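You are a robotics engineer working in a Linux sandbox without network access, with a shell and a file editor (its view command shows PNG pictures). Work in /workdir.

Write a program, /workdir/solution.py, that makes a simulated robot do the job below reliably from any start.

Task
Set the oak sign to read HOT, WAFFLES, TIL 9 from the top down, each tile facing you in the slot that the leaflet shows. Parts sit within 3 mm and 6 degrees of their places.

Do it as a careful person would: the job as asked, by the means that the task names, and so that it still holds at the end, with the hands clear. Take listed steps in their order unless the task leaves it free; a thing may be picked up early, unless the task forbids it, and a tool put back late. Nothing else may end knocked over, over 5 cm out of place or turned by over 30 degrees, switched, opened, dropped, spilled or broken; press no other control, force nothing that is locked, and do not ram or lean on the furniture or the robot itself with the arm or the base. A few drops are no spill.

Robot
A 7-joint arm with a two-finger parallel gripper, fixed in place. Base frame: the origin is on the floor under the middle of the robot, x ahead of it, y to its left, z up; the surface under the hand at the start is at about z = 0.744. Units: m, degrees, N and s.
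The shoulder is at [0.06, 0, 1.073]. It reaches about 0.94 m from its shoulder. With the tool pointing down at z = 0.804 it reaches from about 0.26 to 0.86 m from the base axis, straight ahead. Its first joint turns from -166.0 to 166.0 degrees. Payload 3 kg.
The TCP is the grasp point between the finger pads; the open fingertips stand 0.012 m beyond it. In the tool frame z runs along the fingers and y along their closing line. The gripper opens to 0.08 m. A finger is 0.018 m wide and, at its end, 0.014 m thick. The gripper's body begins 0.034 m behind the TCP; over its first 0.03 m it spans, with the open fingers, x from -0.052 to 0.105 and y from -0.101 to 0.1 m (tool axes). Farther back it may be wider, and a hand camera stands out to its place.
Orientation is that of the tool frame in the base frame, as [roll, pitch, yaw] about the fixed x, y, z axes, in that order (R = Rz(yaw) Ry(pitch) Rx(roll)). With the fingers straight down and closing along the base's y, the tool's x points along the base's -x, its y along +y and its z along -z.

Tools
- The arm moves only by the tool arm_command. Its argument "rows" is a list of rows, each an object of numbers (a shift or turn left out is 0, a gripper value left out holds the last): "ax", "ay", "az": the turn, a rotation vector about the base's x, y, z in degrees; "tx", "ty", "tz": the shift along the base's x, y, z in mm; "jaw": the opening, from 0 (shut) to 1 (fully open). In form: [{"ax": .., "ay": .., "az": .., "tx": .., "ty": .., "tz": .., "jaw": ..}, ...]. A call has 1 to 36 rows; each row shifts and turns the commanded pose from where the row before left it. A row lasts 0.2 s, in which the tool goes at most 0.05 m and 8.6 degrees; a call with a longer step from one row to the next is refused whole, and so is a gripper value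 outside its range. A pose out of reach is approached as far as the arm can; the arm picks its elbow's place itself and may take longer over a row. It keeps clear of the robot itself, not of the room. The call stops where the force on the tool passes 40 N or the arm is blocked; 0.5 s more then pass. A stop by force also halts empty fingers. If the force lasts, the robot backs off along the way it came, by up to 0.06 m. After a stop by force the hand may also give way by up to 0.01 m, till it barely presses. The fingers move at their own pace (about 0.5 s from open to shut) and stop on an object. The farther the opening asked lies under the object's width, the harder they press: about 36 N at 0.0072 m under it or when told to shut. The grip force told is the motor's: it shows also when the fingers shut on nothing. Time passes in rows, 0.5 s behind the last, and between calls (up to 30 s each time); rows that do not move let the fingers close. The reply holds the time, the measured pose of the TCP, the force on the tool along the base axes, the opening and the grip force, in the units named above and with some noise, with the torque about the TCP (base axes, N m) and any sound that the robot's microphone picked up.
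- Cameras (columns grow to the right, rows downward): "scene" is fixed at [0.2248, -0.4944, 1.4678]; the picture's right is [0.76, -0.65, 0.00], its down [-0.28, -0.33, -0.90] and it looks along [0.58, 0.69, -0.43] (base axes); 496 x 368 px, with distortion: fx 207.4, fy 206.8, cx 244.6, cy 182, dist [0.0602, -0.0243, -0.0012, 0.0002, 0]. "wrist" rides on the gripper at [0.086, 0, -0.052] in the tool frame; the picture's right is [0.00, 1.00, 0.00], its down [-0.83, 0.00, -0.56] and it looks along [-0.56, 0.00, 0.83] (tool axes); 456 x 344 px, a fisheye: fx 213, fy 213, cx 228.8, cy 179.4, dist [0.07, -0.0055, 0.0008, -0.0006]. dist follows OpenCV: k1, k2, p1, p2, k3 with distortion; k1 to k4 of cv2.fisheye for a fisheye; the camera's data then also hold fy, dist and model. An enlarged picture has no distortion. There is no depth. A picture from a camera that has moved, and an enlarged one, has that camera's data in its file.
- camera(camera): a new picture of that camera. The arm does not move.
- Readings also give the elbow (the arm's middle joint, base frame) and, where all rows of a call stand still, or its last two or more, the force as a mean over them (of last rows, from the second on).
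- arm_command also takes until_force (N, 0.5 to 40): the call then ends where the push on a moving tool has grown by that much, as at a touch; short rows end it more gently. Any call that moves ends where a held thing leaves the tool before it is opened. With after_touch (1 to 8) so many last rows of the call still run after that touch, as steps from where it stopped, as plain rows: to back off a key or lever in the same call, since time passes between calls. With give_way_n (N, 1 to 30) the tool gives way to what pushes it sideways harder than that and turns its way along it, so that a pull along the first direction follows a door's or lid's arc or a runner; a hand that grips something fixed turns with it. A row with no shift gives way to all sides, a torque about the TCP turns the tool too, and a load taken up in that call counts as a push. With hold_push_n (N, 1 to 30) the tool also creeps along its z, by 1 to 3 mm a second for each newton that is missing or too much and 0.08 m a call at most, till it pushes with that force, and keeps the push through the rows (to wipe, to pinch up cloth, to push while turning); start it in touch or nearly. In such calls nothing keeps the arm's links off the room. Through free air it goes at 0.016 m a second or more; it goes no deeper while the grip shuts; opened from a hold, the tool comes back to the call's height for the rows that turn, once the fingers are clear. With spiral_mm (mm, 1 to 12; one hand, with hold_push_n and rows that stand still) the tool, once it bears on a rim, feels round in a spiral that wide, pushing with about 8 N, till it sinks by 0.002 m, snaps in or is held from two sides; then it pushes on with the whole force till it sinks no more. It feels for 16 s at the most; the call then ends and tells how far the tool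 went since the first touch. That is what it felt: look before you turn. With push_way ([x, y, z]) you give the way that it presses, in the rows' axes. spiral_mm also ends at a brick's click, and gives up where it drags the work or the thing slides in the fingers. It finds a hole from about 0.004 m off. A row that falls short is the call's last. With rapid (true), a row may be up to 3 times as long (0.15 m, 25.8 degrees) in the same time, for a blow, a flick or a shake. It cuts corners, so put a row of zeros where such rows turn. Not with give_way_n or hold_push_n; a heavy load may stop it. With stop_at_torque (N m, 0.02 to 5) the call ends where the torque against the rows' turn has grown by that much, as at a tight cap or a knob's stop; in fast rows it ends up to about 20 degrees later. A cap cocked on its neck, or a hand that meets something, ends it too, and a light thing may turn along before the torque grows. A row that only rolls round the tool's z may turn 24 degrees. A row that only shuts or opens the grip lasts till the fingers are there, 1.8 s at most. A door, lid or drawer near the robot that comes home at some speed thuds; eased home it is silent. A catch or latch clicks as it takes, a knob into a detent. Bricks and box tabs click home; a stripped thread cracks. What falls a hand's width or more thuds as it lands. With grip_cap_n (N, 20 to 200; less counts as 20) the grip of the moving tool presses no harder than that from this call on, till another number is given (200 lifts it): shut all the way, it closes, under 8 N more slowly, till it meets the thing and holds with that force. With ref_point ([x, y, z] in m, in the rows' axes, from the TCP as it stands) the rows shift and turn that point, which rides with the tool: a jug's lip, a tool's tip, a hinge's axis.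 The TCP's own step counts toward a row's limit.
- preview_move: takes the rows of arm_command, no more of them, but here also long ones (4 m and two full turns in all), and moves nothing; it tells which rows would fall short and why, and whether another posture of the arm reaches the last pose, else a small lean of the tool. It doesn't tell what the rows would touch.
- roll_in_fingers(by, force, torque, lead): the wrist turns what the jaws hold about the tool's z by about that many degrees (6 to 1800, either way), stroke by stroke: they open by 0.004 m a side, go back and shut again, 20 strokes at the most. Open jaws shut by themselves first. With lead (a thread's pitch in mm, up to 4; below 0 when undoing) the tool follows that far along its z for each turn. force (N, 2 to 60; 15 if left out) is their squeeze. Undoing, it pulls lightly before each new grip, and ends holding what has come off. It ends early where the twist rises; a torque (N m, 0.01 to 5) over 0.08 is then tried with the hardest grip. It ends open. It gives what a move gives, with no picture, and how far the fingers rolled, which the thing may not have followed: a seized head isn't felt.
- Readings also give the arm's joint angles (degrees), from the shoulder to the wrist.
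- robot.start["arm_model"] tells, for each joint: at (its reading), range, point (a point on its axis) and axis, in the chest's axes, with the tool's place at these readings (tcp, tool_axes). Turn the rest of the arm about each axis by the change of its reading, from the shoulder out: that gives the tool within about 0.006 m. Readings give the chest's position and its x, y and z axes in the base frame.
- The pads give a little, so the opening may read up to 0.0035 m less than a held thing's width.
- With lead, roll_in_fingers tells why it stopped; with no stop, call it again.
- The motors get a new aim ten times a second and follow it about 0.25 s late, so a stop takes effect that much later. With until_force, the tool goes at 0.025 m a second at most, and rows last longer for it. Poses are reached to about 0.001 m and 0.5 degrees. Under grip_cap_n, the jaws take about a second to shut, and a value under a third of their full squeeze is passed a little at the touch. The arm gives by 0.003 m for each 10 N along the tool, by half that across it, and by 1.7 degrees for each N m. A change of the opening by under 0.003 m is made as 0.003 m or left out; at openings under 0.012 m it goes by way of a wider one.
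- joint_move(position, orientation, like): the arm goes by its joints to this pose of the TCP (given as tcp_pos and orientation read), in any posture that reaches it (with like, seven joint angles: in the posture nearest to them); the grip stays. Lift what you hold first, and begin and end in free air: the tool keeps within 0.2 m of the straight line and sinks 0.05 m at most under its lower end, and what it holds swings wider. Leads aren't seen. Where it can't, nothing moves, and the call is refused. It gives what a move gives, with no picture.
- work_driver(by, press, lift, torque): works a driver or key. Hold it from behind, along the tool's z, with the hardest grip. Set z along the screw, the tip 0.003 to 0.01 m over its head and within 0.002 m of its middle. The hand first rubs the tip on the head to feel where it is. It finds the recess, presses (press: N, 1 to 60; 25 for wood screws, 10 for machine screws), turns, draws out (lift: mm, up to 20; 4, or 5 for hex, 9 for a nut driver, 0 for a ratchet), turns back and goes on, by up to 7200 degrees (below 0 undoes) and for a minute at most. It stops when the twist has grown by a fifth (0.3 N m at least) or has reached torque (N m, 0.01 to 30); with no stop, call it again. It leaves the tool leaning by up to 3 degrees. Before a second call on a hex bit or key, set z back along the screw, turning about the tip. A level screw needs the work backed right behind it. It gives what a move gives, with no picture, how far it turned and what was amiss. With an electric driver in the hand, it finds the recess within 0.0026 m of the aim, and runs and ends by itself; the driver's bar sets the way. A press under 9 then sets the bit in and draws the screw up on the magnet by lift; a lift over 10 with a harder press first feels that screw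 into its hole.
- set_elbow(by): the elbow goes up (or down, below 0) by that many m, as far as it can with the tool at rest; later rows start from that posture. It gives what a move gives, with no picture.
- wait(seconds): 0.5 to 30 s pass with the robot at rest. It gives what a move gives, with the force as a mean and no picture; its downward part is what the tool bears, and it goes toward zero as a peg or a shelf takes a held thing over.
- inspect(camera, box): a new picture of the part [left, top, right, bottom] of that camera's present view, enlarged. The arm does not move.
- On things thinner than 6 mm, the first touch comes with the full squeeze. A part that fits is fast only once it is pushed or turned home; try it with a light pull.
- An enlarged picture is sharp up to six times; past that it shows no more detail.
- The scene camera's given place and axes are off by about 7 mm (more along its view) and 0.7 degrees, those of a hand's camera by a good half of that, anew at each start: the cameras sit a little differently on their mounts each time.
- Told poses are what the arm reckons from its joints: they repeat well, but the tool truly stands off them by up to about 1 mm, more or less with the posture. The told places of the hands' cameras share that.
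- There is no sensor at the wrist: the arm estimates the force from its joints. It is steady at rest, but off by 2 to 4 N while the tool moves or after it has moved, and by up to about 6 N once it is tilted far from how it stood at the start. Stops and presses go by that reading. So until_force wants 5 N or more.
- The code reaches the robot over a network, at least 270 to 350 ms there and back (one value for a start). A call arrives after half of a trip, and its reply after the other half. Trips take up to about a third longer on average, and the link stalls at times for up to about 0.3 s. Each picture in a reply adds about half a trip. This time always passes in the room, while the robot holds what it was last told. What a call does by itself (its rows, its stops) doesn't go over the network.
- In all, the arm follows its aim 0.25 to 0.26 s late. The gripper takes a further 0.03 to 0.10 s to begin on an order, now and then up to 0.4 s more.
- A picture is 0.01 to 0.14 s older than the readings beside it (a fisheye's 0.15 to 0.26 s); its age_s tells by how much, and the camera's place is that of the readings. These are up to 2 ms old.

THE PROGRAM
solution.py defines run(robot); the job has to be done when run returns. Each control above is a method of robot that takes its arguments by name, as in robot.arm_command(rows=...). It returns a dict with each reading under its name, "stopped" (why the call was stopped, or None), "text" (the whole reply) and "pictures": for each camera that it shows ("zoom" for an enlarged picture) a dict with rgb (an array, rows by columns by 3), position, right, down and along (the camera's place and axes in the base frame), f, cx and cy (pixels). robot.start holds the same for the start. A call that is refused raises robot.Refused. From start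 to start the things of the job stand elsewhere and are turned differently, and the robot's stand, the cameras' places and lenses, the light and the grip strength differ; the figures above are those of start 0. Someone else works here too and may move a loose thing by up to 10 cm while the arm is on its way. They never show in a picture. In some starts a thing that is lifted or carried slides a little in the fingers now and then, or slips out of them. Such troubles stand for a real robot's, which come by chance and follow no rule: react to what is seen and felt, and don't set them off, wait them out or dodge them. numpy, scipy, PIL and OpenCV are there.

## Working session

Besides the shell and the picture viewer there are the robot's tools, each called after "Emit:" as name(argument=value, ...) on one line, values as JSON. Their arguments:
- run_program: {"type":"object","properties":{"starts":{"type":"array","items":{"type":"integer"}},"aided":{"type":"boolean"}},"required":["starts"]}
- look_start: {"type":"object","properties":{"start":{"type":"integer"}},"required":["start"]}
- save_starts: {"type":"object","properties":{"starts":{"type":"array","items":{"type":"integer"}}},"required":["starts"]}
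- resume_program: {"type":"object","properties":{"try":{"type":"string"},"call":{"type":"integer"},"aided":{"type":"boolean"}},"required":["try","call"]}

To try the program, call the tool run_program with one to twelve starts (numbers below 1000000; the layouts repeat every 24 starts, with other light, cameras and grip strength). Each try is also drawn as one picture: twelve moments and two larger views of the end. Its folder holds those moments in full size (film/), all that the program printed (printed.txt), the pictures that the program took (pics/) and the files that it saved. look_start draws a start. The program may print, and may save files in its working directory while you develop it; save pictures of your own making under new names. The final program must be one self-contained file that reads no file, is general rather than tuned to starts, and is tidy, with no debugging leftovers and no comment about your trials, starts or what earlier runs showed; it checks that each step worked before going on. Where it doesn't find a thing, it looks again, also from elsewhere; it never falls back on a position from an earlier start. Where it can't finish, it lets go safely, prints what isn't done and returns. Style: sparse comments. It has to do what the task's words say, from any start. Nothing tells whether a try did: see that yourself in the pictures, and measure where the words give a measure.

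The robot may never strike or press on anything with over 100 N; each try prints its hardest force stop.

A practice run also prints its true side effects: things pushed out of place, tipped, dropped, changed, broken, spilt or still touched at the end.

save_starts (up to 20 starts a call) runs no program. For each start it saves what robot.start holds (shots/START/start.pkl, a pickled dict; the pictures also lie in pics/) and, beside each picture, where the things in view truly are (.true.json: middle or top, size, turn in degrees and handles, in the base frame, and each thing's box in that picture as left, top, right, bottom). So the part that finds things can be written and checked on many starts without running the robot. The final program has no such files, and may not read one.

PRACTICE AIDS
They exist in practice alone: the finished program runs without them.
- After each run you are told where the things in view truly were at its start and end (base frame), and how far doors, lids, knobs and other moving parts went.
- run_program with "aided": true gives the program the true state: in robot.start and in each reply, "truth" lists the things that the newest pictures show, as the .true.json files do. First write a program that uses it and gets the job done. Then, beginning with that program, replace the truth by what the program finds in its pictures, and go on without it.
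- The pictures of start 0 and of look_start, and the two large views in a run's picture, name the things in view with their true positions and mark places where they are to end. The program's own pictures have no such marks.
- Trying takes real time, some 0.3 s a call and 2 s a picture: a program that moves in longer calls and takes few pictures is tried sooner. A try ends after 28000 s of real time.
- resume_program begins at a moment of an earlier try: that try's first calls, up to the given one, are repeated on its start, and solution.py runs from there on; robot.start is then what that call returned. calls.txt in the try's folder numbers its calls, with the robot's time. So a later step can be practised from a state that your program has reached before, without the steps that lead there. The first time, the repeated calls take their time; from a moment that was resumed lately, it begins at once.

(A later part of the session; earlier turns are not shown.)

```bash
cd /workdir && cat src/c_arm.py src/d_scene.py
```

```text
# ---------------------------------------------------------------- the arm

ROW_KEYS = ("tx", "ty", "tz", "ax", "ay", "az")
ZOOM = 130  # half the side of an enlarged picture, in pixels


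def eased(path):
    """Poses along a fine path, a row apart, that start and stop gently."""
    steps = [difference(a, b) for a, b in zip(path, path[1:])]
    lengths = np.cumsum([0] + [max(norm(move) / 0.042, norm(rotation) / 7.7, 1e-9) for move, rotation in steps])
    rows = np.arange(int(lengths[-1]) + 3)
    paces = np.cumsum(np.minimum(np.minimum(rows, rows[::-1]) + 1, 3))
    places = np.interp(paces[:-1] / paces[-1] * lengths[-1], lengths, range(len(path)))
    return [path[0], *(blend(path[int(k)], path[int(k) + 1], k % 1) for k in places), path[-1]]


class Arm:
    def __init__(self, robot):
        self.robot = robot
        self.note(robot.start)
        self.aim = self.pose
        self.lens = View(robot.start["pictures"]["wrist"], self.pose)
        self.told_mount = self.mount = inv(self.pose) @ self.lens.camera
        self.held = None  # pose of the held tile in the tool's frame
        self.left_at = None  # pose in which a tile was last known to be, once it is out of the hand

    def note(self, reply):
        self.reading, self.opening = reply, reply["width"]
        self.pose = shift(*reply["tcp_pos"]) @ turn("xyz", reply["orientation"])
        self.force = np.array(reply["ft_force"])

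    def load(self):
        return Boxes() if self.held is None else TILE.at(self.held)

    def follow(self, path, step=0.045, rest=0, opening=None, **options):
        """Goes straight from pose to pose; False if it was stopped."""
        rows = []
        for goal in path:
            move, rotation = difference(self.aim, goal)
            count = int(np.ceil(max(norm(move) / step, norm(rotation) / 8, 0.1)))
            rows += [dict(zip(ROW_KEYS, (np.r_[1000 * move, rotation] / count).tolist())) for _ in range(count)]
            self.aim = goal
        rows += [{"tz": 0} for _ in range(rest)]
        if opening is not None:
            rows[0]["jaw"] = opening / FULL_OPENING
        for first in range(0, len(rows), 36):
            self.note(self.robot.arm_command(rows=rows[first:first + 36], **options))
            if self.reading["stopped"]:
                break
        arrived = not self.reading["stopped"]
        self.aim = blend(self.aim, self.pose, 0.3 if arrived and apart(self.aim, self.pose) < 0.003 else 1)
        if self.held is not None and self.opening < 0.003:
            self.left_at, self.held = self.pose @ self.held, None
            raise Trouble("a tile slipped out of the fingers")
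        return arrived

    def move(self, path, **options):
        if not self.follow(path, **options):
            raise Trouble(f"the arm was {self.reading['stopped'].split(';')[0]}")

    def rise(self, height):
        """Goes up, at first slowly and straight."""
        low = [shift(z=z) @ self.aim for z in (0.005, 0.011, 0.018) if z < height]
        self.move([*low, *within_reach(shift(z=height) @ self.aim)])

    def grip(self, opening):
        self.follow([], rest=1, opening=opening)

    def set_down(self, goal):
        """Comes down gently, to the goal or till the held tile touches."""
        for _ in range(2):
            if self.follow([goal], step=0.002, until_force=6):
                break

    def let_go(self, opening, height):
        self.left_at, self.held = self.pose @ self.held, None
        self.grip(min(opening, FULL_OPENING))
        self.rise(height)

    def route(self, goal, obstacles, lowest, opening):
        """The lowest clear way up, round and down to the goal."""
        shape = hand(self.opening) + fingers(opening or self.opening) + self.load().grown(0.006)
        a, b = polar(self.aim), polar(goal)
        for height, inmost in product(np.arange(lowest, lowest + 0.35, 0.015), (1.0, 0.6)):
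            ends = np.array([a, b])
            ends[:, 2] = np.maximum(ends[:, 2], height)
            fine = np.linspace(*ends, 81)
            fine[:, 1] -= np.maximum(fine[:, 1] - inmost, 0) * np.sin(np.linspace(0, np.pi, 81))
            path = within_reach(from_polar(fine))
            if all(clearance(path[::skip], shape, obstacles, leeway=4).min() >= 0.015 for skip in (10, 1)):
                return [*eased(path), goal]
        raise Trouble("there is no clear way for the arm")

    def travel(self, goal, obstacles, lowest, opening=None):
        path = self.route(goal, obstacles, lowest, opening)
        if opening is not None and opening > self.opening + 0.01:
            self.move(path[:1])
        self.move(path, rest=1, opening=opening)

    def raise_elbow(self, in_free_air):
        """Brings the elbow back over the arm if it has drifted to one side."""
        joints = np.array(self.reading["joint angles"])
        if abs(joints[2]) < 35 and norm(self.reading["elbow"] - Posture(self.pose[None]).elbow[0]) < 0.05:
            return
        like = [float(azimuth(self.pose[:3, 3])), *(joints * [0, 1, 0, 1, 0, 1, 1])[1:].tolist()]
        by_joints = partial(self.robot.joint_move, position=self.reading["tcp_pos"],
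                            orientation=self.reading["orientation"], like=like)
        for way in [by_joints] * in_free_air + [partial(self.robot.set_elbow, by=0.1)]:
            with suppress(self.robot.Refused):
                self.note(way())
                break
        self.aim = self.pose

    def look(self, at=None, zoom=ZOOM):
        """A picture from the hand: the whole of it, or enlarged round a point."""
        if at is None:
            view = View(self.robot.camera(camera="wrist")["pictures"]["wrist"])
        else:
            middle = self.lens.pixels(apply(inv(self.pose @ self.mount), at))
            x, y = np.clip(middle, zoom, np.array(self.lens.light.shape[::-1]) - zoom).astype(int).tolist()
            view = View(self.robot.inspect(camera="wrist", box=[x - zoom, y - zoom, x + zoom, y + zoom])["pictures"]["zoom"])
        view.tool, view.opening, view.held = view.camera @ inv(self.told_mount), self.opening, self.load().grown(0.001)
        view.camera = view.tool @ self.mount
        return view


# ---------------------------------------------------------------- finding things

OVERVIEW = 1.13  # a height of the tool that clears everything on the table
ROUGH_TABLE = 0.744
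PICK_OPENING = 0.022


class Scene:
    """Where things are, and the looking that it takes to know."""

    def __init__(self, arm):
        self.arm, self.stand, self.racks, self.leaflet = arm, new_stand(), [], None
        self.table = ROUGH_TABLE
        self.on_table = [arm.pose[:3, 3]]  # more points that the table is known to reach under

    @property
    def holders(self):
        return [holder for holder in [self.stand, *self.racks] if holder.pose is not None]

    def table_box(self):
        return Boxes.spanning((-2, 2, -2, 2, 0, self.table))

    def leaflet_boxes(self):
        return Boxes() if self.leaflet is None else LEAFLET.at(self.leaflet).grown(0.008)

    def around(self, holder=None):
        """Everything on the table but this holder, with a margin."""
        return sum((other.boxes().at(other.pose).grown(0.004) for other in self.holders if other is not holder),
                   self.leaflet_boxes())

    def obstacles(self, holder=None, without=None):
        boxes = self.around(holder) + self.table_box()
        return boxes if holder is None else boxes + holder.boxes(without).at(holder.pose)

    def ground(self):
        """What a tile may lie on."""
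        return sum((holder.body.at(holder.pose) for holder in self.holders), self.table_box())

    def dark(self):
        """What a tile cannot be made out against."""
        return sum((holder.tile_boxes().at(holder.pose) for holder in self.holders), self.leaflet_boxes())

    def inside_table(self, points):
        """How far points lie inside the part of the table that the things on it span."""
        feet = sum((holder.body.at(holder.home) for holder in self.holders), LEAFLET.at(self.leaflet))
        sides = ConvexHull(np.r_[feet.corners(), self.on_table][:, :2]).equations
        return -(points[..., :2] @ sides[:, :2].T + sides[:, 2]).max(-1)

    def go(self, goal, opening=None):
        """Travels to the goal: well above the work when empty, and low with a tile."""
        arm, empty = self.arm, self.arm.held is None
        lowest = min(goal[2, 3], arm.aim[2, 3])
        if empty and apart(goal, arm.aim) > 0.2:
            lowest = max(lowest, self.table + 0.175)
        arm.travel(goal, self.obstacles(), lowest, opening)
        arm.raise_elbow(empty and bool(clearance(goal, hand(arm.opening), self.obstacles())[0] > 0.025))

    def go_over(self, point, height, spin):
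        """Takes the hand over a point, as little above the given height as it can."""
        for extra in np.arange(0, 0.3, 0.03):
            goal = within_reach(from_polar([azimuth(point), max(radius(point), 0.36), height + extra, spin, 0, 0]))[0]
            if clearance(goal, hand(self.arm.opening) + self.arm.load(), self.obstacles())[0] > 0.02:
                break
        self.go(goal)

    def best_fit(self, holder, views, middle, span, height_doubt=0.0005):
        """The pose of a holder near the middle that fits one of the hand's views best, and how sure it is."""
        others = self.around(holder)

        def best_of(guesses):
            fits = [fit_holder(holder, guess, [view], others, height_doubt) for guess, view in product(guesses, views)
                    if view.tool is not None and view.shows(apply(guess, holder.mouths)).mean() > 0.6]
            return max(((fit.share * fit.count / (fit.count + 50), pose) for pose, fit in fits),
                       key=lambda found: found[0], default=(-1.0, guesses[0]))

        _, pose = best_of(likely_places(holder, views, middle, span, others) + [holder.pose] * (holder.pose is not None))
        sure, pose = best_of([pose, *holder.look_alikes(pose)])
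        return pose, sure

    def survey(self):
        arm, stand = self.arm, self.stand
        views = [View(arm.robot.start["pictures"]["scene"])]
        middle = np.array([0.4, 0.1, self.table])
        heading = azimuth(likely_places(stand, [views[0], arm.lens], middle, 0.8)[0][:3, 3])
        for offset in (0, 30, -30, 60, -60, 95, -95):
            for turned, reach, spin in ((-22, 0.55, -180), (22, 0.55, -180), (0, 0.68, -90), (0, 0.68, -10)):
                goal = from_polar([np.clip(heading + offset + turned, -120, 120), reach, OVERVIEW, spin, 0, 0])[0]
                arm.travel(goal, self.obstacles(), OVERVIEW, FULL_OPENING)
                views.append(arm.look())
            if stand.pose is None:
                pose, sure = self.best_fit(stand, views[-4:], middle, 0.8, height_doubt=0.01)
                if sure < 0.75:
                    continue
                stand.pose, self.table = pose, pose[2, 3]
            if not self.find_leaflet(views[-4:]) or not (stand.home is not None or self.calibrate()):
                continue
            for view in views[1:]:
                view.camera = view.tool @ arm.mount
            self.find_leaflet(views[1:])
            while len(self.racks) < 2 and self.find_rack(views):
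                pass
            if len(self.racks) == 2:
                return
        raise Trouble("the stand, the leaflet and both racks were not all found")

    def find_leaflet(self, views):
        middle, span = (self.stand.pose, 0.75) if self.leaflet is None else (self.leaflet, 0.15)
        pose, match = fit_leaflet(views, np.r_[middle[:2, 3], self.table], span)
        if match > 0.7:
            self.leaflet = pose
        return self.leaflet is not None

    def calibrate(self):
        arm, stand = self.arm, self.stand
        views = []
        for spin in (-10, -95, -180):
            self.go_over(stand.pose[:3, 3], self.table + 0.21, spin)
            views.append(arm.look(apply(arm.pose, [0, 0, 0.06]), zoom=138))
        mount, pose, fit = fit_mount(arm.mount, stand, views)
        if fit.share < 0.8:
            stand.pose = None
            return False
        arm.mount, stand.pose, stand.home, self.table = mount, pose, pose, pose[2, 3]
        return True

    def find_rack(self, views):
        rack = new_rack()
        pose, sure = self.best_fit(rack, views, self.stand.pose[:3, 3], 0.65)
        if sure > 0.55:
            rack.pose = rack.home = pose
            self.racks.append(rack)
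        return rack in self.racks

    def check(self, holder, at):
        """Looks at a point of the holder and brings its pose up to date; gives the view if it stood as known."""
        view = self.arm.look(apply(holder.pose, at))
        guess = shift(z=self.table - holder.pose[2, 3]) @ holder.pose
        pose, fit = fit_holder(holder, guess, [view], self.around(holder), 0.0001)
        if fit.share > 0.55 and fit.count > 30 and apart(pose, guess) < 0.006:
            holder.pose = pose
            self.read(holder, view)
            return view
        self.find_again(holder)
        if apart(guess, holder.pose) > 0.03:  # someone else has put it there
            holder.home = holder.pose @ inv(guess) @ holder.home
        return None

    def find_again(self, holder):
        middle = holder.pose[:3, 3]
        views = []
        for spin in (polar(self.arm.aim)[3], -90, -180, 0, -270):
            self.go_over(middle, self.table + (0.33 if views else 0.25), spin)
            views.append(self.arm.look())
            pose, sure = self.best_fit(holder, views, middle, 0.2)
            if sure > (0.65 if len(views) == 1 else 0.55):
                holder.pose = pose
                return
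        raise Trouble(f"the {holder.name} was not found again")

    def read(self, holder, view):
        for (slot, tile), facing in product(holder.tiles.items(), FACINGS):
            tile.note(facing, read_face(view, holder.pose @ holder.seat(slot, facing), self.obstacles(holder, slot)))

    def viewpoint(self, holder, faces, used):
        """A tool pose, unlike those used, that shows as many of the faces (slot, facing) as well as can be."""
        arm = self.arm
        poses = np.array([holder.pose @ holder.seat(*face) for face in faces])
        middle = poses[:, :3, 3].mean(0)
        steps = np.arange(-0.15, 0.16, 0.05)
        grid = np.array(list(product(azimuth(middle) + np.degrees(steps / radius(middle)), radius(middle) + steps,
                                     middle[2] + np.array([0.1, 0.15, 0.21]), range(-270, 1, 45), [0], (0, -25))))
        tools = within_reach(from_polar(grid))
        cameras = tools @ arm.mount
        rays = (poses @ [0, -0.004, 0.036, 1])[:, :3] - cameras[:, None, :3, 3]
        slant = dot(unit(rays), poses[:, :3, 1])
        quality = np.minimum(slant, 0.55) * np.minimum(0.22 / norm(rays, axis=-1), 1)
        quality *= (slant > 0.28) & arm.lens.frames(arm.lens.pixels(rays @ cameras[:, :3, :3]), 45)
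        effort = (abs(grid - polar(arm.aim)) * [0.001, 0.1, 0.1, 0.0004, 0, 0]).sum(1) - 0.003 * grid[:, 5]
        best, most = None, -np.inf
        obstacles, solid = self.obstacles(), self.obstacles(holder)
        corners = np.array([apply(pose, FACE_CORNERS) for pose in poses])
        for k in np.argsort(effort - quality.sum(1)):
            if quality[k].sum() - effort[k] <= most:
                break
            if quality[k].any() and all(apart(tools[k], pose) > 0.04 for pose in used):
                hidden = (solid + (PALM + fingers(PICK_OPENING).grown(0.003)).at(tools[k])).hide(cameras[k, :3, 3], corners)
                gain = quality[k] @ ~hidden.any(1)
                if gain > max(0, most + effort[k]) and clearance(tools[k], hand(PICK_OPENING), obstacles)[0] > 0.015:
                    best, most = tools[k], gain - effort[k]
        return best

    def read_tiles(self, holder, facings=None):
        """Reads the unread tiles that can be seen. Unless told, takes them to face the same way as the others."""
        used = []
        for _ in range(6):
            sides = facings or {tile.facing for tile in holder.tiles.values() if tile.letter != "?"} or FACINGS
            holder.tiles = {slot: tile for slot, tile in holder.tiles.items()
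                            if tile.letter != "?" or not all(map(tile.is_blank, sides))}
            faces = [(slot, side) for (slot, tile), side in product(holder.tiles.items(), sides)
                     if tile.letter == "?" and not tile.is_blank(side)]
            goal = self.viewpoint(holder, faces, used) if faces else None
            if goal is None:
                break
            self.go(goal, PICK_OPENING)
            if self.check(holder, holder.mouths[[slot for slot, _ in faces]].mean(0) + [0, 0, 0.02]):
                used.append(goal)

    def stands_in(self, holder, slot, views):
        """Whether a tile stands all the way down in this slot: by the height of its letter, else by its outline."""
        seats = [holder.pose @ holder.seat(slot, facing) for facing in FACINGS]
        matches = [max(max(read_face(view, seat @ shift(z=height), self.obstacles(holder, slot)).values(), default=0)
                       for view, seat in product(views, seats)) for height in (-0.001, 0.0065, 0.0135)]
        if max(matches) > 0.75:
            return np.argmax(matches) == 0
        dark = sum((other.tile_boxes(slot if other is holder else None).at(other.pose) for other in self.holders), Boxes())
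        pose, fit = fit_tile(seats[0], views, [0.0005, 0.0003, 0.0003, 0.7, 1.5, 1], self.ground().grown(0.001) + dark,
                             dark, shift(z=0.006), (4, 3, 2))
        return fit.share > 0.55 and is_seated(pose, seats[0])

    def unseated(self, holder, faces):
        """Looks at tiles from the front, each given as (slot, facing); gives those that do not stand in their slots."""
        doubts, used = dict.fromkeys(faces, 0), []
        for _ in range(len(faces) + 2):
            faces = [face for face, count in doubts.items() if count < 2]
            goal = self.viewpoint(holder, faces, used) if faces else None
            if goal is None:
                break
            self.go(goal, PICK_OPENING)
            view = self.check(holder, holder.mouths[[slot for slot, _ in faces]].mean(0) + [0, 0, 0.02])
            if view is None:
                continue
            used.append(goal)
            for slot, facing in faces:
                if shows_face(view, holder.pose @ holder.seat(slot, facing), self.obstacles(holder, slot)):
                    doubts[slot, facing] += 1
                    if self.stands_in(holder, slot, [view]):
                        del doubts[slot, facing]
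        return [slot for (slot, _), count in doubts.items() if count]

    def views_of(self, spot, count, avoid=()):
        """Looks at a spot from places as far apart as can be."""
        arm = self.arm
        steps = np.arange(-0.12, 0.13, 0.06)
        grid = np.array(list(product(azimuth(spot) + np.degrees(steps / radius(spot)), radius(spot) + steps,
                                     spot[2] + np.array([0.1, 0.15, 0.2, 0.28]), range(-270, 1, 45), [0], [0])))
        tools = within_reach(from_polar(grid))
        cameras = tools @ arm.mount
        rays = spot - cameras[:, :3, 3]
        framed = norm(arm.lens.pixels((rays[:, None] @ cameras[:, :3, :3])[:, 0]) - arm.lens.pixels(np.array([0, -0.15, 1])), axis=1) < 75
        usable = np.flatnonzero(framed)[clearance(tools[framed], hand(FULL_OPENING), self.obstacles()) > 0.015]
        patch, solid = square(0.02, 0.02).reshape(-1, 3) + spot, self.ground() + self.dark()
        patch[:, 2] = np.maximum(spot[2], self.ground().top(patch) + 0.007)
        worth = np.array([1 - solid.hide(cameras[k, :3, 3], patch).mean() - 2 * norm(rays[k]) for k in usable])
        views, ways = [], [unit(spot - view.eye) for view in avoid]
        for _ in range(count * (len(usable) > 0)):
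            fresh = np.min([np.full(len(usable), 0.7)] + [norm(unit(rays[usable]) - way, axis=1) for way in ways], axis=0)
            k = usable[np.argmax(worth + fresh - 0.0005 * abs(grid[usable, 3] - polar(arm.aim)[3]))]
            self.go(tools[k], FULL_OPENING)
            views.append(arm.look(spot))
            ways.append(unit(rays[k]))
        return views

    def spots_near(self, near):
        """Looks round, ever more widely, and gives the spots where a loose tile may lie."""
        views, last = [], polar(self.arm.aim)[3]
        for aside, inward, span in ((0, 0, 0.25), (14, 0.1, 0.45), (-14, 0.1, 0.45), (0, 0.25, 0.45)):
            over = from_polar([azimuth(near) + aside, radius(near) - inward, 0, 0, 0, 0])[0, :3, 3]
            for last in sorted((-220, -120, -20), key=lambda spin: abs(spin - last)):
                self.go_over(over, self.table + 0.3, last)
                views.append(self.arm.look())
            for holder in self.holders:
                pose, fit = fit_holder(holder, holder.pose, views[-3:], self.around(holder), 0.0001)
                if fit.share > 0.6 and fit.count > 200 and apart(pose, holder.pose) > 0.002:
                    holder.pose = pose
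            yield from dark_spots(views, near, span, self.ground(), self.dark())

    def empty_slots(self, near):
        return [(holder, slot) for holder in self.holders for slot, mouth in enumerate(apply(holder.pose, holder.mouths))
                if slot not in holder.tiles and norm((mouth - near)[:2]) < 0.04]

    def find_loose_tile(self, last_known):
        """The pose of a tile that is in none of the known places, or None."""
        near = middle_of(last_known)
        was_down = TILE.gap(last_known[None], self.ground())[0] < 0.01
        tried, likeliest, most = [], None, 0.55
        for spot in chain([near] * int(was_down), self.spots_near(near)):
            earlier = [view for other, views in tried if norm(spot - other) < 0.03 for view in views]
            views = self.views_of(spot, 3, earlier) if len(earlier) <= 3 and 0.3 < radius(spot) < 1.0 else []
            if not views:
                continue
            tried.append((spot, views))
            for holder, slot in self.empty_slots(spot):
                if self.stands_in(holder, slot, views):
                    return holder.pose @ holder.seat(slot)
            pose, share = find_tile(views + earlier, spot, self.ground(), self.dark(), last_known)
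            if share > 0.7:
                return pose
            if share > most:
                likeliest, most = pose, share
        return likeliest
```

```bash
cd /workdir && sed -n 362,372p src/a_geom.py && sed -n 1,262p src/b_vision.py
```

```text
def within_reach(tools):
    """The poses, drawn in toward the shoulder where they lie too far out."""
    tools = np.array(tools).reshape(-1, 4, 4)
    for _ in range(3):
        excess = np.maximum(Posture(tools).stretch - STRETCH + 0.0005, 0)
        tools[:, :2, 3] -= 1.05 * excess[:, None] * unit(tools[:, :2, 3] - SHOULDER[:2])
    return tools


# ---------------------------------------------------------------- pictures

class View:
    """A picture and its camera."""

    def __init__(self, picture, tool=None, opening=FULL_OPENING):
        self.picture, self.tool, self.opening = picture, tool, opening
        self.camera = shift(*picture["position"])
        axes = np.c_[picture["right"], picture["down"], picture["along"]]
        self.camera[:3, :3] = Rotation.from_matrix(axes).as_matrix()
        self.rgb = cv2.GaussianBlur(np.asarray(picture["rgb"], np.float32), (0, 0), 0.7)
        red, green, blue = np.moveaxis(self.rgb, 2, 0)
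        self.light = 0.5 * red + 0.4 * green + 0.1 * blue
        self.yellow = np.minimum(red, green) - blue
        self.held = Boxes()

    @property
    def eye(self):
        return self.camera[:3, 3]

    def pixels(self, points):
        """Where points, given in the camera's frame, lie in the picture."""
        p = self.picture
        ahead = points[..., 2:] > 0.02
        ray = points[..., :2] / np.where(ahead, points[..., 2:], 1)
        r = np.maximum(norm(ray, axis=-1, keepdims=True), 1e-9)
        if p.get("model") == "fisheye":
            angle = np.arctan(r)
            ray = ray / r * angle * np.polyval([*p["dist"][::-1], 1], angle ** 2)
        elif "dist" in p:
            ray = ray * np.polyval([p["dist"][1], p["dist"][0], 1], np.minimum(r, 1.7) ** 2)
        return np.where(ahead, ray * [p["f"], p.get("fy", p["f"])] + [p["cx"] - 0.5, p["cy"] - 0.5], -99.0)

    def project(self, points):
        return self.pixels(apply(inv(self.camera), points))

    def frames(self, pixels, border=3):
        size = np.array(self.light.shape[::-1])
        inside = ((pixels >= border) & (pixels < size - 1 - border)).all(-1)
        if self.picture.get("model") == "fisheye":
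            inside &= norm(pixels - size / 2, axis=-1) < 0.5 * size[0]
        return inside

    def hand(self):
        return Boxes() if self.tool is None else (PALM + fingers(self.opening).grown(0.001) + self.held).at(self.tool)

    def shows(self, points, others=Boxes()):
        shown = self.frames(self.project(points))
        shown[shown] = ~(self.hand() + others).hide(self.eye, points[shown])
        return shown

    def wood(self):
        """1 on wood, 0 off it, and undecided on what is as dark as a tile."""
        tint = self.yellow / (self.light + 15)
        middle = np.median(self.light)
        wood = np.clip((tint - np.median(tint[(self.light > middle) & (tint < 0.15)]) - 0.08) / 0.08, 0, 1)
        return np.where(self.light < 0.45 * middle, np.maximum(wood, 0.5), wood)

    def shade(self, table):
        """How light the picture is against the given points of the table's top; wood counts as light."""
        table = self.project(table)
        light, yellow = (np.median(sample(image, table) if len(table) else image) for image in (self.light, self.yellow))
        shade = self.light / light
        return np.float32(np.minimum(shade + 3 * np.maximum((self.yellow - shade * yellow) / light - 0.1, 0), 1))

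    def contrast(self):
        shade = np.log(self.light + 15)
        return np.clip(shade - cv2.GaussianBlur(shade, (0, 0), 14), -0.25, 0.25)


def sample(image, pixels):
    return map_coordinates(image, [pixels[..., 1], pixels[..., 0]], order=1, mode="nearest")


def sweep(views, feature, layers, middle, span, yaws, others=Boxes(), step=0.007):
    """Best places on the table for a pattern, given as (height, points, weights) for each layer."""
    rim = int(max(norm(points, axis=1).max() for _, points, _ in layers) / step) + 2
    half = int(span / step)
    ground = square(step * (half + rim), step) + middle
    images = [feature(view) for view in views]
    maps = []
    for height, _, _ in layers:
        points = ground + [0, 0, height]
        total, seen = 0.0, 0.3
        for view, image in zip(views, images):
            shown = view.shows(points[::2, ::2], others).repeat(2, 0).repeat(2, 1)[:len(ground), :len(ground)]
            total, seen = total + shown * sample(image, view.project(points)), seen + shown
        maps.append(np.float32(total / seen))
    scores = np.zeros((len(yaws), 2 * half + 1, 2 * half + 1), np.float32)
    for score, yaw in zip(scores, yaws):
        for image, (_, points, weights) in zip(maps, layers):
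            cells = np.rint(points @ turn("z", yaw)[:2, :2].T / step).astype(int) + rim
            for (i, j), weight in zip(cells, np.float32(weights)):
                score += weight * image[i:i + len(score), j:j + len(score)]
    places = []
    for _ in range(6):
        k, i, j = np.unravel_index(scores.argmax(), scores.shape)
        places.append(level(*ground[i + rim, j + rim], yaws[k]))
        scores[abs(wrap(yaws - yaws[k])) < 14, max(i - 4, 0):i + 5, max(j - 4, 0):j + 5] = -np.inf
    return places


def likely_places(holder, views, middle, span, others=Boxes()):
    layers = []
    for frame, half in zip(holder.body.frames, holder.body.halves):
        grid = np.mgrid[-0.2:0.2:0.01, -0.2:0.2:0.01].reshape(2, -1).T + 0.005
        beyond = (abs(grid) - half[:2]).max(1)
        inner, ring = (beyond < -0.002) & (beyond > -0.035), (beyond > 0.002) & (beyond < 0.023)
        weights = inner / inner.sum() - ring / ring.sum()
        layers.append((2 * half[2] - 0.005, grid[inner | ring] + frame[:2, 3], weights[inner | ring]))
    return sweep(views, View.wood, layers, middle, span, np.arange(0, holder.symmetry, 4.0), others)


# ---------------------------------------------------------------- fitting edges
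# An edge point is a row: place (3), tangent (3), way to the brighter side (3), and how it is told:
# 0 by light, 1 by colour, 0.5 by both.

def edge(a, b, brighter, by_colour=0, spacing=0.004):
    a, b = np.asarray(a, float), np.asarray(b, float)
    count = max(3, int(norm(b - a) / spacing))
    points = a + np.linspace(0, 1, count + 2)[1:-1, None] * (b - a)
    return np.c_[points, np.tile([*unit(b - a), *brighter, by_colour], (count, 1))]


def outline(boxes, eye, wooden=False, spacing=0.004):
    """Silhouette of the boxes; those that are not wooden are dark and have rounded edges."""
    rounding = 0.0 if wooden else 0.001
    edges = [np.zeros((0, 10))]
    for frame, half, seen_from in zip(boxes.frames, boxes.halves - rounding, boxes.local(eye)):
        for k, side_i, side_j in product(range(3), (-1, 1), (-1, 1)):
            i, j = (k + 1) % 3, (k + 2) % 3
            if (side_i * seen_from[i] > half[i]) == (side_j * seen_from[j] > half[j]):
                continue
            corner = side_i * half[i] * frame[:3, i] + side_j * half[j] * frame[:3, j]
            out = unit(np.cross(frame[:3, k], frame[:3, 3] + corner - eye))
            out *= np.sign(out @ corner)
            middle, along = frame[:3, 3] + corner + rounding * out, half[k] * frame[:3, k]
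            edges.append(edge(middle - along, middle + along, -out if wooden else out, wooden, spacing))
    return np.concatenate(edges)


def slot_edges(mouths):
    x, y = SLOT_HALF
    one = np.concatenate([e for s in (-1, 1) for e in (edge((-x, s * y, 0), (x, s * y, 0), (0, s, 0)),
                                                      edge((s * x, -y, 0), (s * x, y, 0), (s, 0, 0)))])
    return np.concatenate([one[:0]] + [one + np.r_[mouth, np.zeros(7)] for mouth in mouths])


def against_backdrop(edges, eye, boxes, side):
    """The edge points that have none of the boxes before or behind them on one side."""
    beside = edges[:, :3] + side * 0.0012 * edges[:, 6:9]
    return edges[~boxes.hide(eye, eye + 5 * (beside - eye))]


def holder_edges(holder, pose, view, others):
    eye = apply(inv(pose), view.eye)
    tiles = holder.tile_boxes()
    rim = against_backdrop(outline(holder.body, eye, wooden=True, spacing=0.007), eye, holder.body, -1)
    empty = [mouth for slot, mouth in enumerate(holder.mouths) if slot not in holder.tiles]
    wooden = np.r_[rim, slot_edges(empty)]
    dark = against_backdrop(outline(tiles, eye), eye, tiles, 1)
    edges = np.r_[wooden[~tiles.grown(0.001).hide(eye, wooden[:, :3])], dark[~holder.body.grown(0.0015).hide(eye, dark[:, :3])]]
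    return edges[view.shows(apply(pose, edges[:, :3]), others + holder.body.grown(-0.0005).at(pose))]


def find_edges(view, relative, edges, reach):
    """For each edge point: the matching pixel within reach along its normal, the normal, and whether there is one."""
    points = edges[:, :3]
    pixels = view.pixels(apply(relative, points))
    normal = unit(view.pixels(apply(relative, points + 1e-4 * edges[:, 3:6])) - pixels)[:, ::-1] * [-1, 1]
    normal *= np.sign(dot(view.pixels(apply(relative, points + 1e-4 * edges[:, 6:9])) - pixels, normal))[:, None]
    steps = np.arange(-reach - 1.5, reach + 1.6, 0.5)
    line = pixels[:, None] + steps[:, None] * normal[:, None]
    light = sample(view.light, line)
    profile = (edges[:, 9:] < 1) * light + (edges[:, 9:] > 0) * 1.5 * sample(view.yellow, line)
    slope = profile[:, 4:] - profile[:, :-4]
    strength = (slope / (light[:, 2:-2] + 20))[:, 1:-1]
    peak = (slope[:, 1:-1] >= slope[:, :-2]) & (slope[:, 1:-1] > slope[:, 2:]) & (strength > 0.07)
    merit = peak * np.sqrt(abs(strength)) * np.exp(-0.7 * (steps[3:-3] / reach) ** 2)
    rows, best = np.arange(len(edges)), merit.argmax(1)
    before, at, after = (slope[rows, best + k] for k in range(3))
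    offset = steps[3:-3][best] + 0.25 * np.clip((after - before) / np.maximum(2 * at - before - after, 1e-6), -1, 1)
    return pixels + offset[:, None] * normal, normal, peak.any(1)


@dataclass
class Fit:
    values: np.ndarray
    share: float  # of the expected edge points, those that were found in place
    count: int


def fit_edges(parts, spread, reaches, start=None):
    """Adjusts values until the parts, each (view, edges(values), pose in the camera(values)), match their pictures."""
    spread = np.array(spread, float)
    values = np.zeros(len(spread)) if start is None else np.array(start, float)
    for stage, reach in enumerate(reaches):
        if stage % 2 == 0:
            edges = [edges_at(values) for _, edges_at, _ in parts]
        found = [find_edges(view, place(values), e, reach) for (view, _, place), e in zip(parts, edges)]
        exists = np.concatenate([f[2] for f in found])
        trust = exists * np.where(np.concatenate(edges)[:, 9] == 1, 1.0 if reach > 4 else 0.3, 1.0)

        def misses(v):
            return np.concatenate([dot(view.pixels(apply(place(v), e[:, :3])) - pixels, normal)
                                   for (view, _, place), e, (pixels, normal, _) in zip(parts, edges, found)])

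        miss = misses(values)
        slopes = np.stack([(misses(values + 1e-3 * d) - miss) / 1e-3 for d in np.diag(spread)], axis=1)
        change = np.zeros(len(spread))
        for scale in reach * np.array([1, 0.5, 0.3, 0.2, 0.2]):
            weighted = slopes.T * (trust / (1 + ((miss + slopes @ change) / scale) ** 2))
            firmness = weighted @ slopes + np.eye(len(spread))
            change = -np.linalg.solve(firmness, weighted @ miss + values / spread)
        values = values + change * spread
    good = exists & (abs(misses(values)) < 1.2)
    return Fit(values, good.sum() / max(len(good), 1), good.sum())


def fit_holder(holder, guess, views, others=Boxes(), height_doubt=0.001, reaches=(10, 7, 5, 3, 2)):
    def part(view):
        return (view, lambda v: holder_edges(holder, guess @ level(*v), view, others),
                lambda v: inv(view.camera) @ guess @ level(*v))

    fit = fit_edges([part(view) for view in views], (0.02, 0.02, height_doubt, 10), reaches)
    return guess @ level(*fit.values), fit


def pad_edges(opening):
    y = opening / 2
    one = np.concatenate([edge((0.00875, y + 0.002, 0.0098), (0.00875, y + 0.007, 0.0098), (0, 0, 1), spacing=0.0004),
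                          edge((0.00875, y + 0.0095, -0.004), (0.00875, y + 0.0095, 0.008), (0, 1, 0), spacing=0.0004),
                          edge((0.007, y + 0.0086, -0.0053), (-0.007, y + 0.0086, -0.0053), (0, 1, 0), spacing=0.0004),
                          edge((-0.00875, y + 0.0015, -0.0053), (-0.00875, y + 0.007, -0.0053), (0, 0, -1), spacing=0.0004)])
    return np.r_[one, one * [1, -1, 1, 1, -1, 1, 1, -1, 1, 1]]


def fit_mount(mount, stand, views):
    """Finds how the camera sits on the hand, from the finger pads and the stand as the views show them."""
    def seated(v):
        return mount @ shift(*v[:3]) @ turn("xyz", np.r_[v, 0, 0, 0][3:6])

    def pads(view):
        return view, lambda v: pad_edges(view.opening), lambda v: inv(seated(v))

    def slots(view):
        return (view, lambda v: holder_edges(stand, pose, view, Boxes()),
                lambda v: inv(view.tool @ seated(v)) @ pose @ level(*v[6:]))

    tries = [fit_edges([pads(view) for view in views], [0.005] * 3, (10, 6, 3, 2), start)
             for start in product((-0.005, 0, 0.005), (-0.005, 0, 0.005), (-0.004, 0.004))]
    mount = seated(max(tries, key=lambda fit: fit.share).values)
    for view in views:
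        view.camera = view.tool @ mount
    pose, _ = fit_holder(stand, stand.pose, views, height_doubt=0.02)
    fit = fit_edges([part(view) for view in views for part in (pads, slots)],
                    [0.003] * 3 + [0.5] * 3 + [0.01] * 3 + [3], (5, 3, 2, 2))
    return seated(fit.values), pose @ level(*fit.values[6:]), fit


# ---------------------------------------------------------------- a loose tile
```

```bash
cd /workdir && cat src/e_plan.py
```

```text
# ---------------------------------------------------------------- planning

CLEAR, TIGHT = 0.0025, 0.0008  # room to leave round the hand, and round the fingers at a loose tile
PLAY = 0.008  # by which the fingers open round a thing
REGRIP_COST, OUT_OF_REACH_COST = 7.0, 25.0


def ranked(choices):
    costs, poses = zip(*sorted(choices, key=lambda choice: choice[0]))
    return np.array(costs), np.array(poses)


# Tool poses in a tile's frame: the side of the camera, the tilt, the shift along the tile, and the depth of the grip.
TILTS = (0, 8, -8, 16, -16, 23, -23, 30, -30)
GRASP_COSTS, GRASPS = ranked(
    ((tilt / 14) ** 2 + abs(along) / 8 + ((20 - deep) / 7) ** 2,
     shift(along / 1000, 0, TILE_HEIGHT - deep / 1000) @ turn("y", tilt) @ shift(z=FINGERTIP) @ turn("z", side) @ DOWN)
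    for side, tilt, along, deep in product((0, 180), TILTS, (0, 6, -6), (20, 16, 13, 11)))

# Poses in which a tile is let go, in its seat's frame. Leaning forward and only part of the way in, it keeps
# the hand off the rows above. The last is kept for a tile that sits badly in the fingers.
ENTRY_COSTS, ENTRIES = ranked(
    ((lean / 6) ** 2 + ((11 - deep) / 5) ** 2, shift(z=TAB - deep / 2000) @ turn("x", lean) @ shift(z=-deep / 2000))
    for lean, deep in ((0, 11), (3, 11), (3, 8), (6, 7), (6, 5), (8, 5), (9, 3.5)))

# Grips across the stand's top tier, in the stand's frame.
STAND_GRIPS = np.array([shift(x, 0.05, 0.088) @ turn("y", tilt) @ shift(z=FINGERTIP) @ turn("z", side) @ DOWN
                        for x, tilt, side in product((0, 0.066, -0.066, 0.125, -0.125), (0, 15, -15), (0, 180))])
TIER = 0.05

# A slanting grip across a lying tile's width, in its frame, with which it can be stood up.
LYING = shift(z=TILE_THICK / 2) @ turn("x", -90) @ inv(TILE_MIDDLE)
RAISING_GRASP = shift(0, -0.013, 0.046) @ turn("x", 63) @ turn("z", 90) @ DOWN
DRAG_OPENING = 0.012


def loose_grasps(pose):
    """Costs, tool poses and openings for taking a tile however it lies: across its width, faces or length."""
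    if pose[2, 2] > 0.95:
        yield GRASP_COSTS, pose @ GRASPS, PICK_OPENING
    holds = ([(0, 0, z) for z in (0.046, 0.035, 0.022)],
             [(x, 0, z) for x in (-0.009, 0, 0.009) for z in (0.049, 0.034, 0.02)] + [(0, 0, 0.008)],
             [(x, 0, TILE_HEIGHT / 2) for x in (0, 0.007, -0.007)])
    for axis, points in enumerate(holds):
        for levelled in ((1, 0.5, 0) if abs(pose[2, axis]) > 0.05 else (1,)):
            for askew, side in product((0, 18, -18), (1, -1)):
                closing = side * apply(turn("z", askew), unit(pose[:3, axis] * [1, 1, levelled]))
                misfit = np.degrees(np.arccos(min(abs(closing @ pose[:3, axis]), 1)))
                if misfit > 30 or abs(closing[2]) > 0.6:
                    continue
                upright = np.eye(4)
                ahead = unit(np.cross(closing, [0, 0, -1]))
                upright[:3, :3] = np.c_[ahead, closing, np.cross(ahead, closing)]
                extent = width(inv(upright) @ pose)
                for play in (0.012, 0.005):
                    choices = []
                    for tilt, point, deep in product((0, 15, -15, 27, -27, 39, -39, 47, -47), points, (0.002, 0.007)):
                        lowest = FINGERTIP * np.cos(np.radians(tilt)) + 0.009 * np.sin(np.radians(abs(tilt)))
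                        tool = shift(*apply(pose, point)) @ shift(z=lowest - deep) @ upright @ turn("y", tilt)
                        off_middle = 40 * norm(np.subtract(point, TILE_MIDDLE[:3, 3]))
                        choices.append(((tilt / 40) ** 2 + (misfit / 10) ** 2 + off_middle + 0.012 / play - 100 * deep, tool))
                    yield *ranked(choices), min(extent + play, FULL_OPENING)


def tries(tool, failed):
    return sum(apart(tool, other, 0.03) < 0.015 for other in failed)


def from_above(held):
    """Whether a tile is held as it has to be for a slot: by its faces and from its top."""
    return width(held) < 0.02 and held[2, 2] < -0.6


def headroom(held):
    """How far the hand stays above the table if the held tile is stood on it."""
    return hand(FULL_OPENING).at(inv(held)).bottom() if held[2, 2] < -0.2 else 0.0


def effort(tools, opening, obstacles, clear=CLEAR):
    """The cost of taking tool poses and coming down to them; infinite where it cannot be done."""
    flat = tools.reshape(-1, 4, 4)
    shape = (PALM + CAMERA).grown(CLEAR - clear) + fingers(opening)
    ok = clearance(flat, shape, obstacles) >= clear
    ok[ok] = clearance(shift(z=0.02) @ flat[ok], shape, obstacles) >= clear
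    costs = np.full(len(flat), np.inf)
    posture = Posture(flat[ok])
    costs[ok] = 50 * np.maximum(posture.stretch - 0.685, 0) + 0.1 * np.maximum(abs(posture.roll) - 150, 0)
    return costs.reshape(tools.shape[:-2])


def varied(costs, tools):
    """The cheapest choice for each way that the tool can point."""
    chosen = {}
    for k in np.argsort(costs)[:np.isfinite(costs).sum()]:
        chosen.setdefault(tuple(np.round(tools[k, 0, [0, 2]], 2)), k)
    return costs[list(chosen.values())], tools[list(chosen.values())]


@cache
def sign_entries(target):
    """Costs and tool poses in the stand's frame, by entry and grasp, that keep clear of the finished sign."""
    stand = new_stand()
    stand.tiles = WANTED
    tools = stand.seat(target) @ ENTRIES[:-1, None] @ GRASPS
    room = hand(TILE_THICK + PLAY).gap(tools.reshape(-1, 4, 4), stand.boxes(target)).reshape(tools.shape[:2])
    return np.where(room >= CLEAR + 0.0005, ENTRY_COSTS[:-1, None], np.inf), tools


class Planner:
    """Chooses grips, slots and places; it moves nothing."""

    def __init__(self, scene):
        self.scene, self.stand = scene, scene.stand

    def pick_costs(self, holder, slot, facing):
        tools = holder.pose @ holder.seat(slot, facing) @ GRASPS
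        return GRASP_COSTS + effort(tools, PICK_OPENING, self.scene.obstacles(holder, slot))

    def setting_costs(self, target):
        """By grasp, the cost of setting a tile into a slot of the sign."""
        if target is None:
            return np.zeros(len(GRASPS))
        costs, tools = sign_entries(target)
        costs, ok = costs.copy(), np.isfinite(costs)
        costs[ok] += effort(self.stand.pose @ tools[ok], TILE_THICK + PLAY, self.scene.obstacles(self.stand, target))
        return costs.min(0)

    def entry(self, holder, slot, facing, held):
        """The pose in its holder's frame in which to let the held tile go, or None."""
        poses = holder.seat(slot, facing) @ ENTRIES
        for obstacles in (self.scene.obstacles(holder, slot).grown(slack) for slack in (0, -0.0015)):
            costs = ENTRY_COSTS + effort(holder.pose @ poses @ inv(held), TILE_THICK + PLAY, obstacles)
            if np.isfinite(costs.min()):
                return poses[costs.argmin()]
        return None

    def parking_places(self, target):
        """Free slots from which a tile could be taken to the target, each with the cost of that."""
        onward = self.setting_costs(target)
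        places = [(holder, slot, facing) for holder in self.scene.holders for slot in range(7 if holder is self.stand else 9)
                  for facing in FACINGS if slot not in holder.tiles and not (holder is self.stand and slot in WANTED)]
        costs = {place: (self.pick_costs(*place) + onward).min() + 2 * (place[0] is self.stand) for place in places}
        return {place: cost for place, cost in costs.items() if np.isfinite(cost)}

    def parking_costs(self, places, grasps):
        """By place and grasp, the cost of standing a tile there."""
        return np.reshape([cost + effort(holder.pose @ holder.seat(slot, facing) @ ENTRIES[0] @ grasps, TILE_THICK + PLAY,
                                         self.scene.obstacles(holder, slot).grown(0.002))
                           for (holder, slot, facing), cost in places.items()], (len(places), len(grasps)))

    def parking(self, held, target, near):
        places = self.parking_places(target)
        costs = self.parking_costs(places, inv(held)[None])[:, 0]
        costs += [5 * norm(apply(holder.pose, holder.mouths[slot]) - near) for holder, slot, _ in places]
        return list(places)[costs.argmin()] if np.isfinite(costs.min(initial=np.inf)) else None

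    def loose_grasp(self, pose, failed):
        """The tool pose and opening for a loose tile, if possible such that it can be stood up; or None."""
        obstacles = self.scene.ground() + self.scene.dark() + TILE.at(pose)
        best, least = None, np.inf
        for costs, tools, opening in loose_grasps(pose):
            for cost, tool in zip(costs + effort(tools, opening, obstacles, clear=TIGHT), tools):
                if cost < least:
                    held = squared(inv(tool) @ pose)
                    cost += 5 * tries(tool, failed)
                    cost += 0 if from_above(held) else np.interp(headroom(held), (0.004, 0.005, 0.018), (6, 3, 2))
                if cost < least:
                    best, least = (tool, opening), cost
        return best

    def drag(self, pose, failed):
        """Tool poses, from and to, that draw a loose tile along under the fingertips to where it can be gripped; or None."""
        ground = self.scene.ground()
        obstacles, middle = ground + self.scene.dark(), middle_of(pose)
        grid = np.array([(*way, yaw) for way in square(0.1, 0.01).reshape(-1, 3) for yaw in range(-60, 61, 15)])
        grid = grid[abs(ground.top(middle + grid[:, :3]) - ground.top(middle)) < 0.002]
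        moves = np.array([[level(*middle + share * way[:3], share * way[3]) for share in (1, 0.75, 0.5, 0.25)]
                          for way in grid]) @ shift(*-middle)
        room = min(TILE.gap(pose[None], obstacles)[0], 0) - 0.002
        free = (TILE.gap((moves @ pose).reshape(-1, 4, 4), obstacles) > room).reshape(-1, 4).all(1)
        grid, moves = grid[free], moves[free]
        flat = level(*middle, bearing(pose[:3, 2]) + 90) @ shift(z=FINGERTIP - 0.001)
        costs = np.minimum(*(effort(moves[:, :1] @ flat @ turn("z", yaw) @ np.array([DOWN, turn("y", 180)]), opening,
                                    obstacles.grown([0.003, 0.003, 0]), TIGHT).min(1) for yaw, opening in ((90, 0.05), (0, 0.07))))
        costs += 30 * norm(grid * [1, 1, 1, 0.0007], axis=1)
        ways = np.array([(azimuth(middle), radius(middle), middle[2] + 0.004 - 0.00015 * lean, spin, 0, lean)
                         for lean in (0, -20, -35, -50) for spin in range(-180 if lean else -270, 1, 180 if lean else 30)])
        presses = from_polar(ways) @ shift(z=-FINGERTIP)
        press_costs = effort(presses, DRAG_OPENING, obstacles, TIGHT) - ways[:, 5] / 10 + [tries(tool, failed) for tool in presses]
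        for k in np.argsort(costs)[:min(np.isfinite(costs).sum(), 200)]:
            total = press_costs + effort(moves[k][:, None] @ presses, DRAG_OPENING, obstacles, TIGHT).max(0)
            if np.isfinite(total.min()):
                return presses[total.argmin()], moves[k, 0] @ presses[total.argmin()]
        return None

    def on_table(self, held, near, rests, retakes):
        """The tool pose that sets the held tile on the free table, where one of the retakes can follow; or None.

        The rests are costs and poses of the tile, and the retakes are tool poses, both relative to the place.
        """
        scene = self.scene
        spots = square(0.6, 0.025).reshape(-1, 3) + [*near[:2], scene.table]
        room = np.minimum(scene.around().distance(spots).min(1), scene.inside_table(spots) + 0.04)
        usable = (room > 0.045) & (radius(spots) > 0.37) & (radius(spots) < 0.78)
        places = shifts(spots[usable])[:, None] @ [turn("z", yaw) for yaw in range(0, 360, 20)]
        costs = 2 * norm(spots - near, axis=1)[usable, None] + 60 * np.maximum(0.08 - room[usable, None], 0)
        obstacles = scene.around().grown(0.008) + scene.table_box()
        again = effort(places[:, :, None] @ retakes, 0.06, obstacles, TIGHT).min(2, initial=10)
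        costs = (costs + again + (np.roll(again, 1, axis=1) + np.roll(again, -1, axis=1)) / 4).ravel()
        opening = min(width(held) + 2 * PLAY, FULL_OPENING)
        rest_costs, rests = ranked((cost, shift(z=-(TILE + fingers(opening).at(inv(held))).at(pose).bottom()) @ pose)
                                   for cost, pose in rests)
        best, least = None, np.inf
        for batch in np.array_split(np.argsort(costs), 40):
            if costs[batch].min(initial=np.inf) < least:
                tools = places.reshape(-1, 1, 4, 4)[batch] @ rests @ inv(held)
                outward = dot(unit(tools[..., :2, 3]), tools[..., :2, 2])
                total = costs[batch, None] + rest_costs + (1 + outward) ** 2 + effort(shift(z=0.001) @ tools, opening, obstacles, TIGHT)
                if total.min() < least:
                    best, least = tools.reshape(-1, 4, 4)[total.argmin()], total.min()
        return best

    def standing(self, held, near):
        return self.on_table(held, near, [(0, np.eye(4))], GRASPS[:2]) if headroom(held) > 0.004 else None

    def laying(self, held, near):
        rests = [((lean / 20) ** 2, turn(axis, lean) @ LYING @ turn("z", side))
                 for axis, lean, side in product("xy", (0, 20, -20, 40, -40, 65, -65), (0, 180))]
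        return self.on_table(held, near, rests, [LYING @ RAISING_GRASP])

    def handles(self, holder):
        """Costs, tool poses in the holder's frame and the opening for sliding it by its top tier or by a tile."""
        if holder is self.stand:
            ok = hand(TIER + PLAY).gap(STAND_GRIPS, holder.boxes()) >= CLEAR
            return 4 * abs(STAND_GRIPS[ok, 0, 2]), STAND_GRIPS[ok], TIER + PLAY
        choices = [varied(np.where(hand(PICK_OPENING).gap(holder.seat(slot) @ GRASPS, holder.boxes(slot)) >= CLEAR,
                                   GRASP_COSTS / 2, np.inf), holder.seat(slot) @ GRASPS)
                   for slot, tile in holder.tiles.items() if tile.letter != "?"]
        costs, tools = map(np.concatenate, zip(*choices, (GRASP_COSTS[:0], GRASPS[:0])))
        return costs, tools, PICK_OPENING

    def slide(self, holder, uses, homeward=False):
        """The handle, opening and goal of a slide that is worth making; or None.

        Each use holds the costs and tool poses, in the holder's frame, of the ways to do one step; the first is due now.
        """
        scene, heavy = self.scene, holder is self.stand
        homeward = homeward and apart(holder.pose, holder.home) > (0.033 if heavy else 0.02)
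        others = scene.around(holder)
        obstacles = others + scene.table_box()

        def drawbacks(poses, total, slack=0.0, limit=np.inf):
            if homeward:
                total = total + [500 * max(apart(pose, holder.home) - 0.006, 0) for pose in poses]
            for rank, (costs, tools) in enumerate(uses):
                hopeful = total < limit
                costs = costs - costs.min(initial=OUT_OF_REACH_COST)
                costs = costs + effort(poses[hopeful, None] @ tools, PICK_OPENING, obstacles.grown(slack))
                total[hopeful] += np.minimum(costs.min(1, initial=np.inf), OUT_OF_REACH_COST if rank else 200)
            return total

        least = drawbacks(holder.pose[None], np.zeros(1))[0] - (12 if heavy else 4)
        grip_costs, grips, opening = self.handles(holder)
        grip_costs = grip_costs + effort(holder.pose @ grips, opening, obstacles)
        if least <= 0 or not np.isfinite(grip_costs).any():
            return None
        moves = shifts((square(0.084, 0.012) if heavy or homeward else square(0.15, 0.015)).reshape(-1, 3))
        turns = np.array([turn("z", yaw) for yaw in range(-27, 28, 9 if heavy else 27)])
        goals = (moves[:, None] @ (holder.home if homeward else holder.pose) @ turns).reshape(-1, 4, 4)
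        room = min(holder.body.gap(holder.pose[None], others)[0] - 0.001, 0.008)
        goals = goals[(holder.body.gap(goals, others) >= room) & (scene.inside_table(goals[:, :3, 3]) > 0.02)]
        lever = 0.55 * norm(holder.body.halves[-1, :2])  # of the table's drag against a turn
        ways = (goals - holder.pose)[:, :3, 3]
        swings = lever * np.radians(wrap(bearing(goals[:, :3, 0]) - bearing(holder.pose[:3, 0])))
        lengths = np.hypot(norm(ways, axis=1), swings)
        costs = drawbacks(goals, (60 if heavy else 15) * lengths + 2 * (abs(swings) > 0.005), 0.006, least)
        best = None
        for k in np.argsort(costs):
            if costs[k] >= least:
                break
            poses = np.array([blend(holder.pose, goals[k], share) for share in (0.25, 0.5, 0.75, 1)])
            twist = np.cross(grips[:, :3, 3] @ holder.pose[:3, :3].T, ways[k])[:, 2] - lever * swings[k]
            total = (costs[k] + grip_costs + (twist / (0.05 * lengths[k] + 1e-9)) ** 2
                     + effort(poses[:, None] @ grips, opening, obstacles).max(0))
            if total.min() < least and holder.body.gap(poses, others).min() >= room:
                best, least = (grips[total.argmin()], opening, goals[k]), total.min()
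        return best

    def stand_slide(self, targets):
        uses = [varied((costs + GRASP_COSTS).ravel(), tools.reshape(-1, 4, 4)) for costs, tools in map(sign_entries, targets)]
        return self.slide(self.stand, uses, homeward=not targets)

    def rack_slide(self, rack, needs):
        """Needs are (slot, target). Before its last tile in reach is taken, a rack goes back to its place."""
        uses = []
        for slot, target in needs:
            tools = rack.seat(slot, rack.tiles[slot].facing) @ GRASPS
            ok = hand(PICK_OPENING).gap(tools, rack.boxes(slot)) >= CLEAR
            uses.append(varied(np.where(ok, GRASP_COSTS + np.minimum(self.setting_costs(target), REGRIP_COST), np.inf), tools))
        staying = np.array([rack.seat(slot) for slot in rack.tiles if slot not in dict(needs)]).reshape(-1, 1, 4, 4)
        later = effort(rack.home @ staying @ GRASPS[:2], PICK_OPENING, self.scene.around(rack))
        return self.slide(rack, uses, homeward=not needs or len(needs) == 1 and not np.isfinite(later).any())
```

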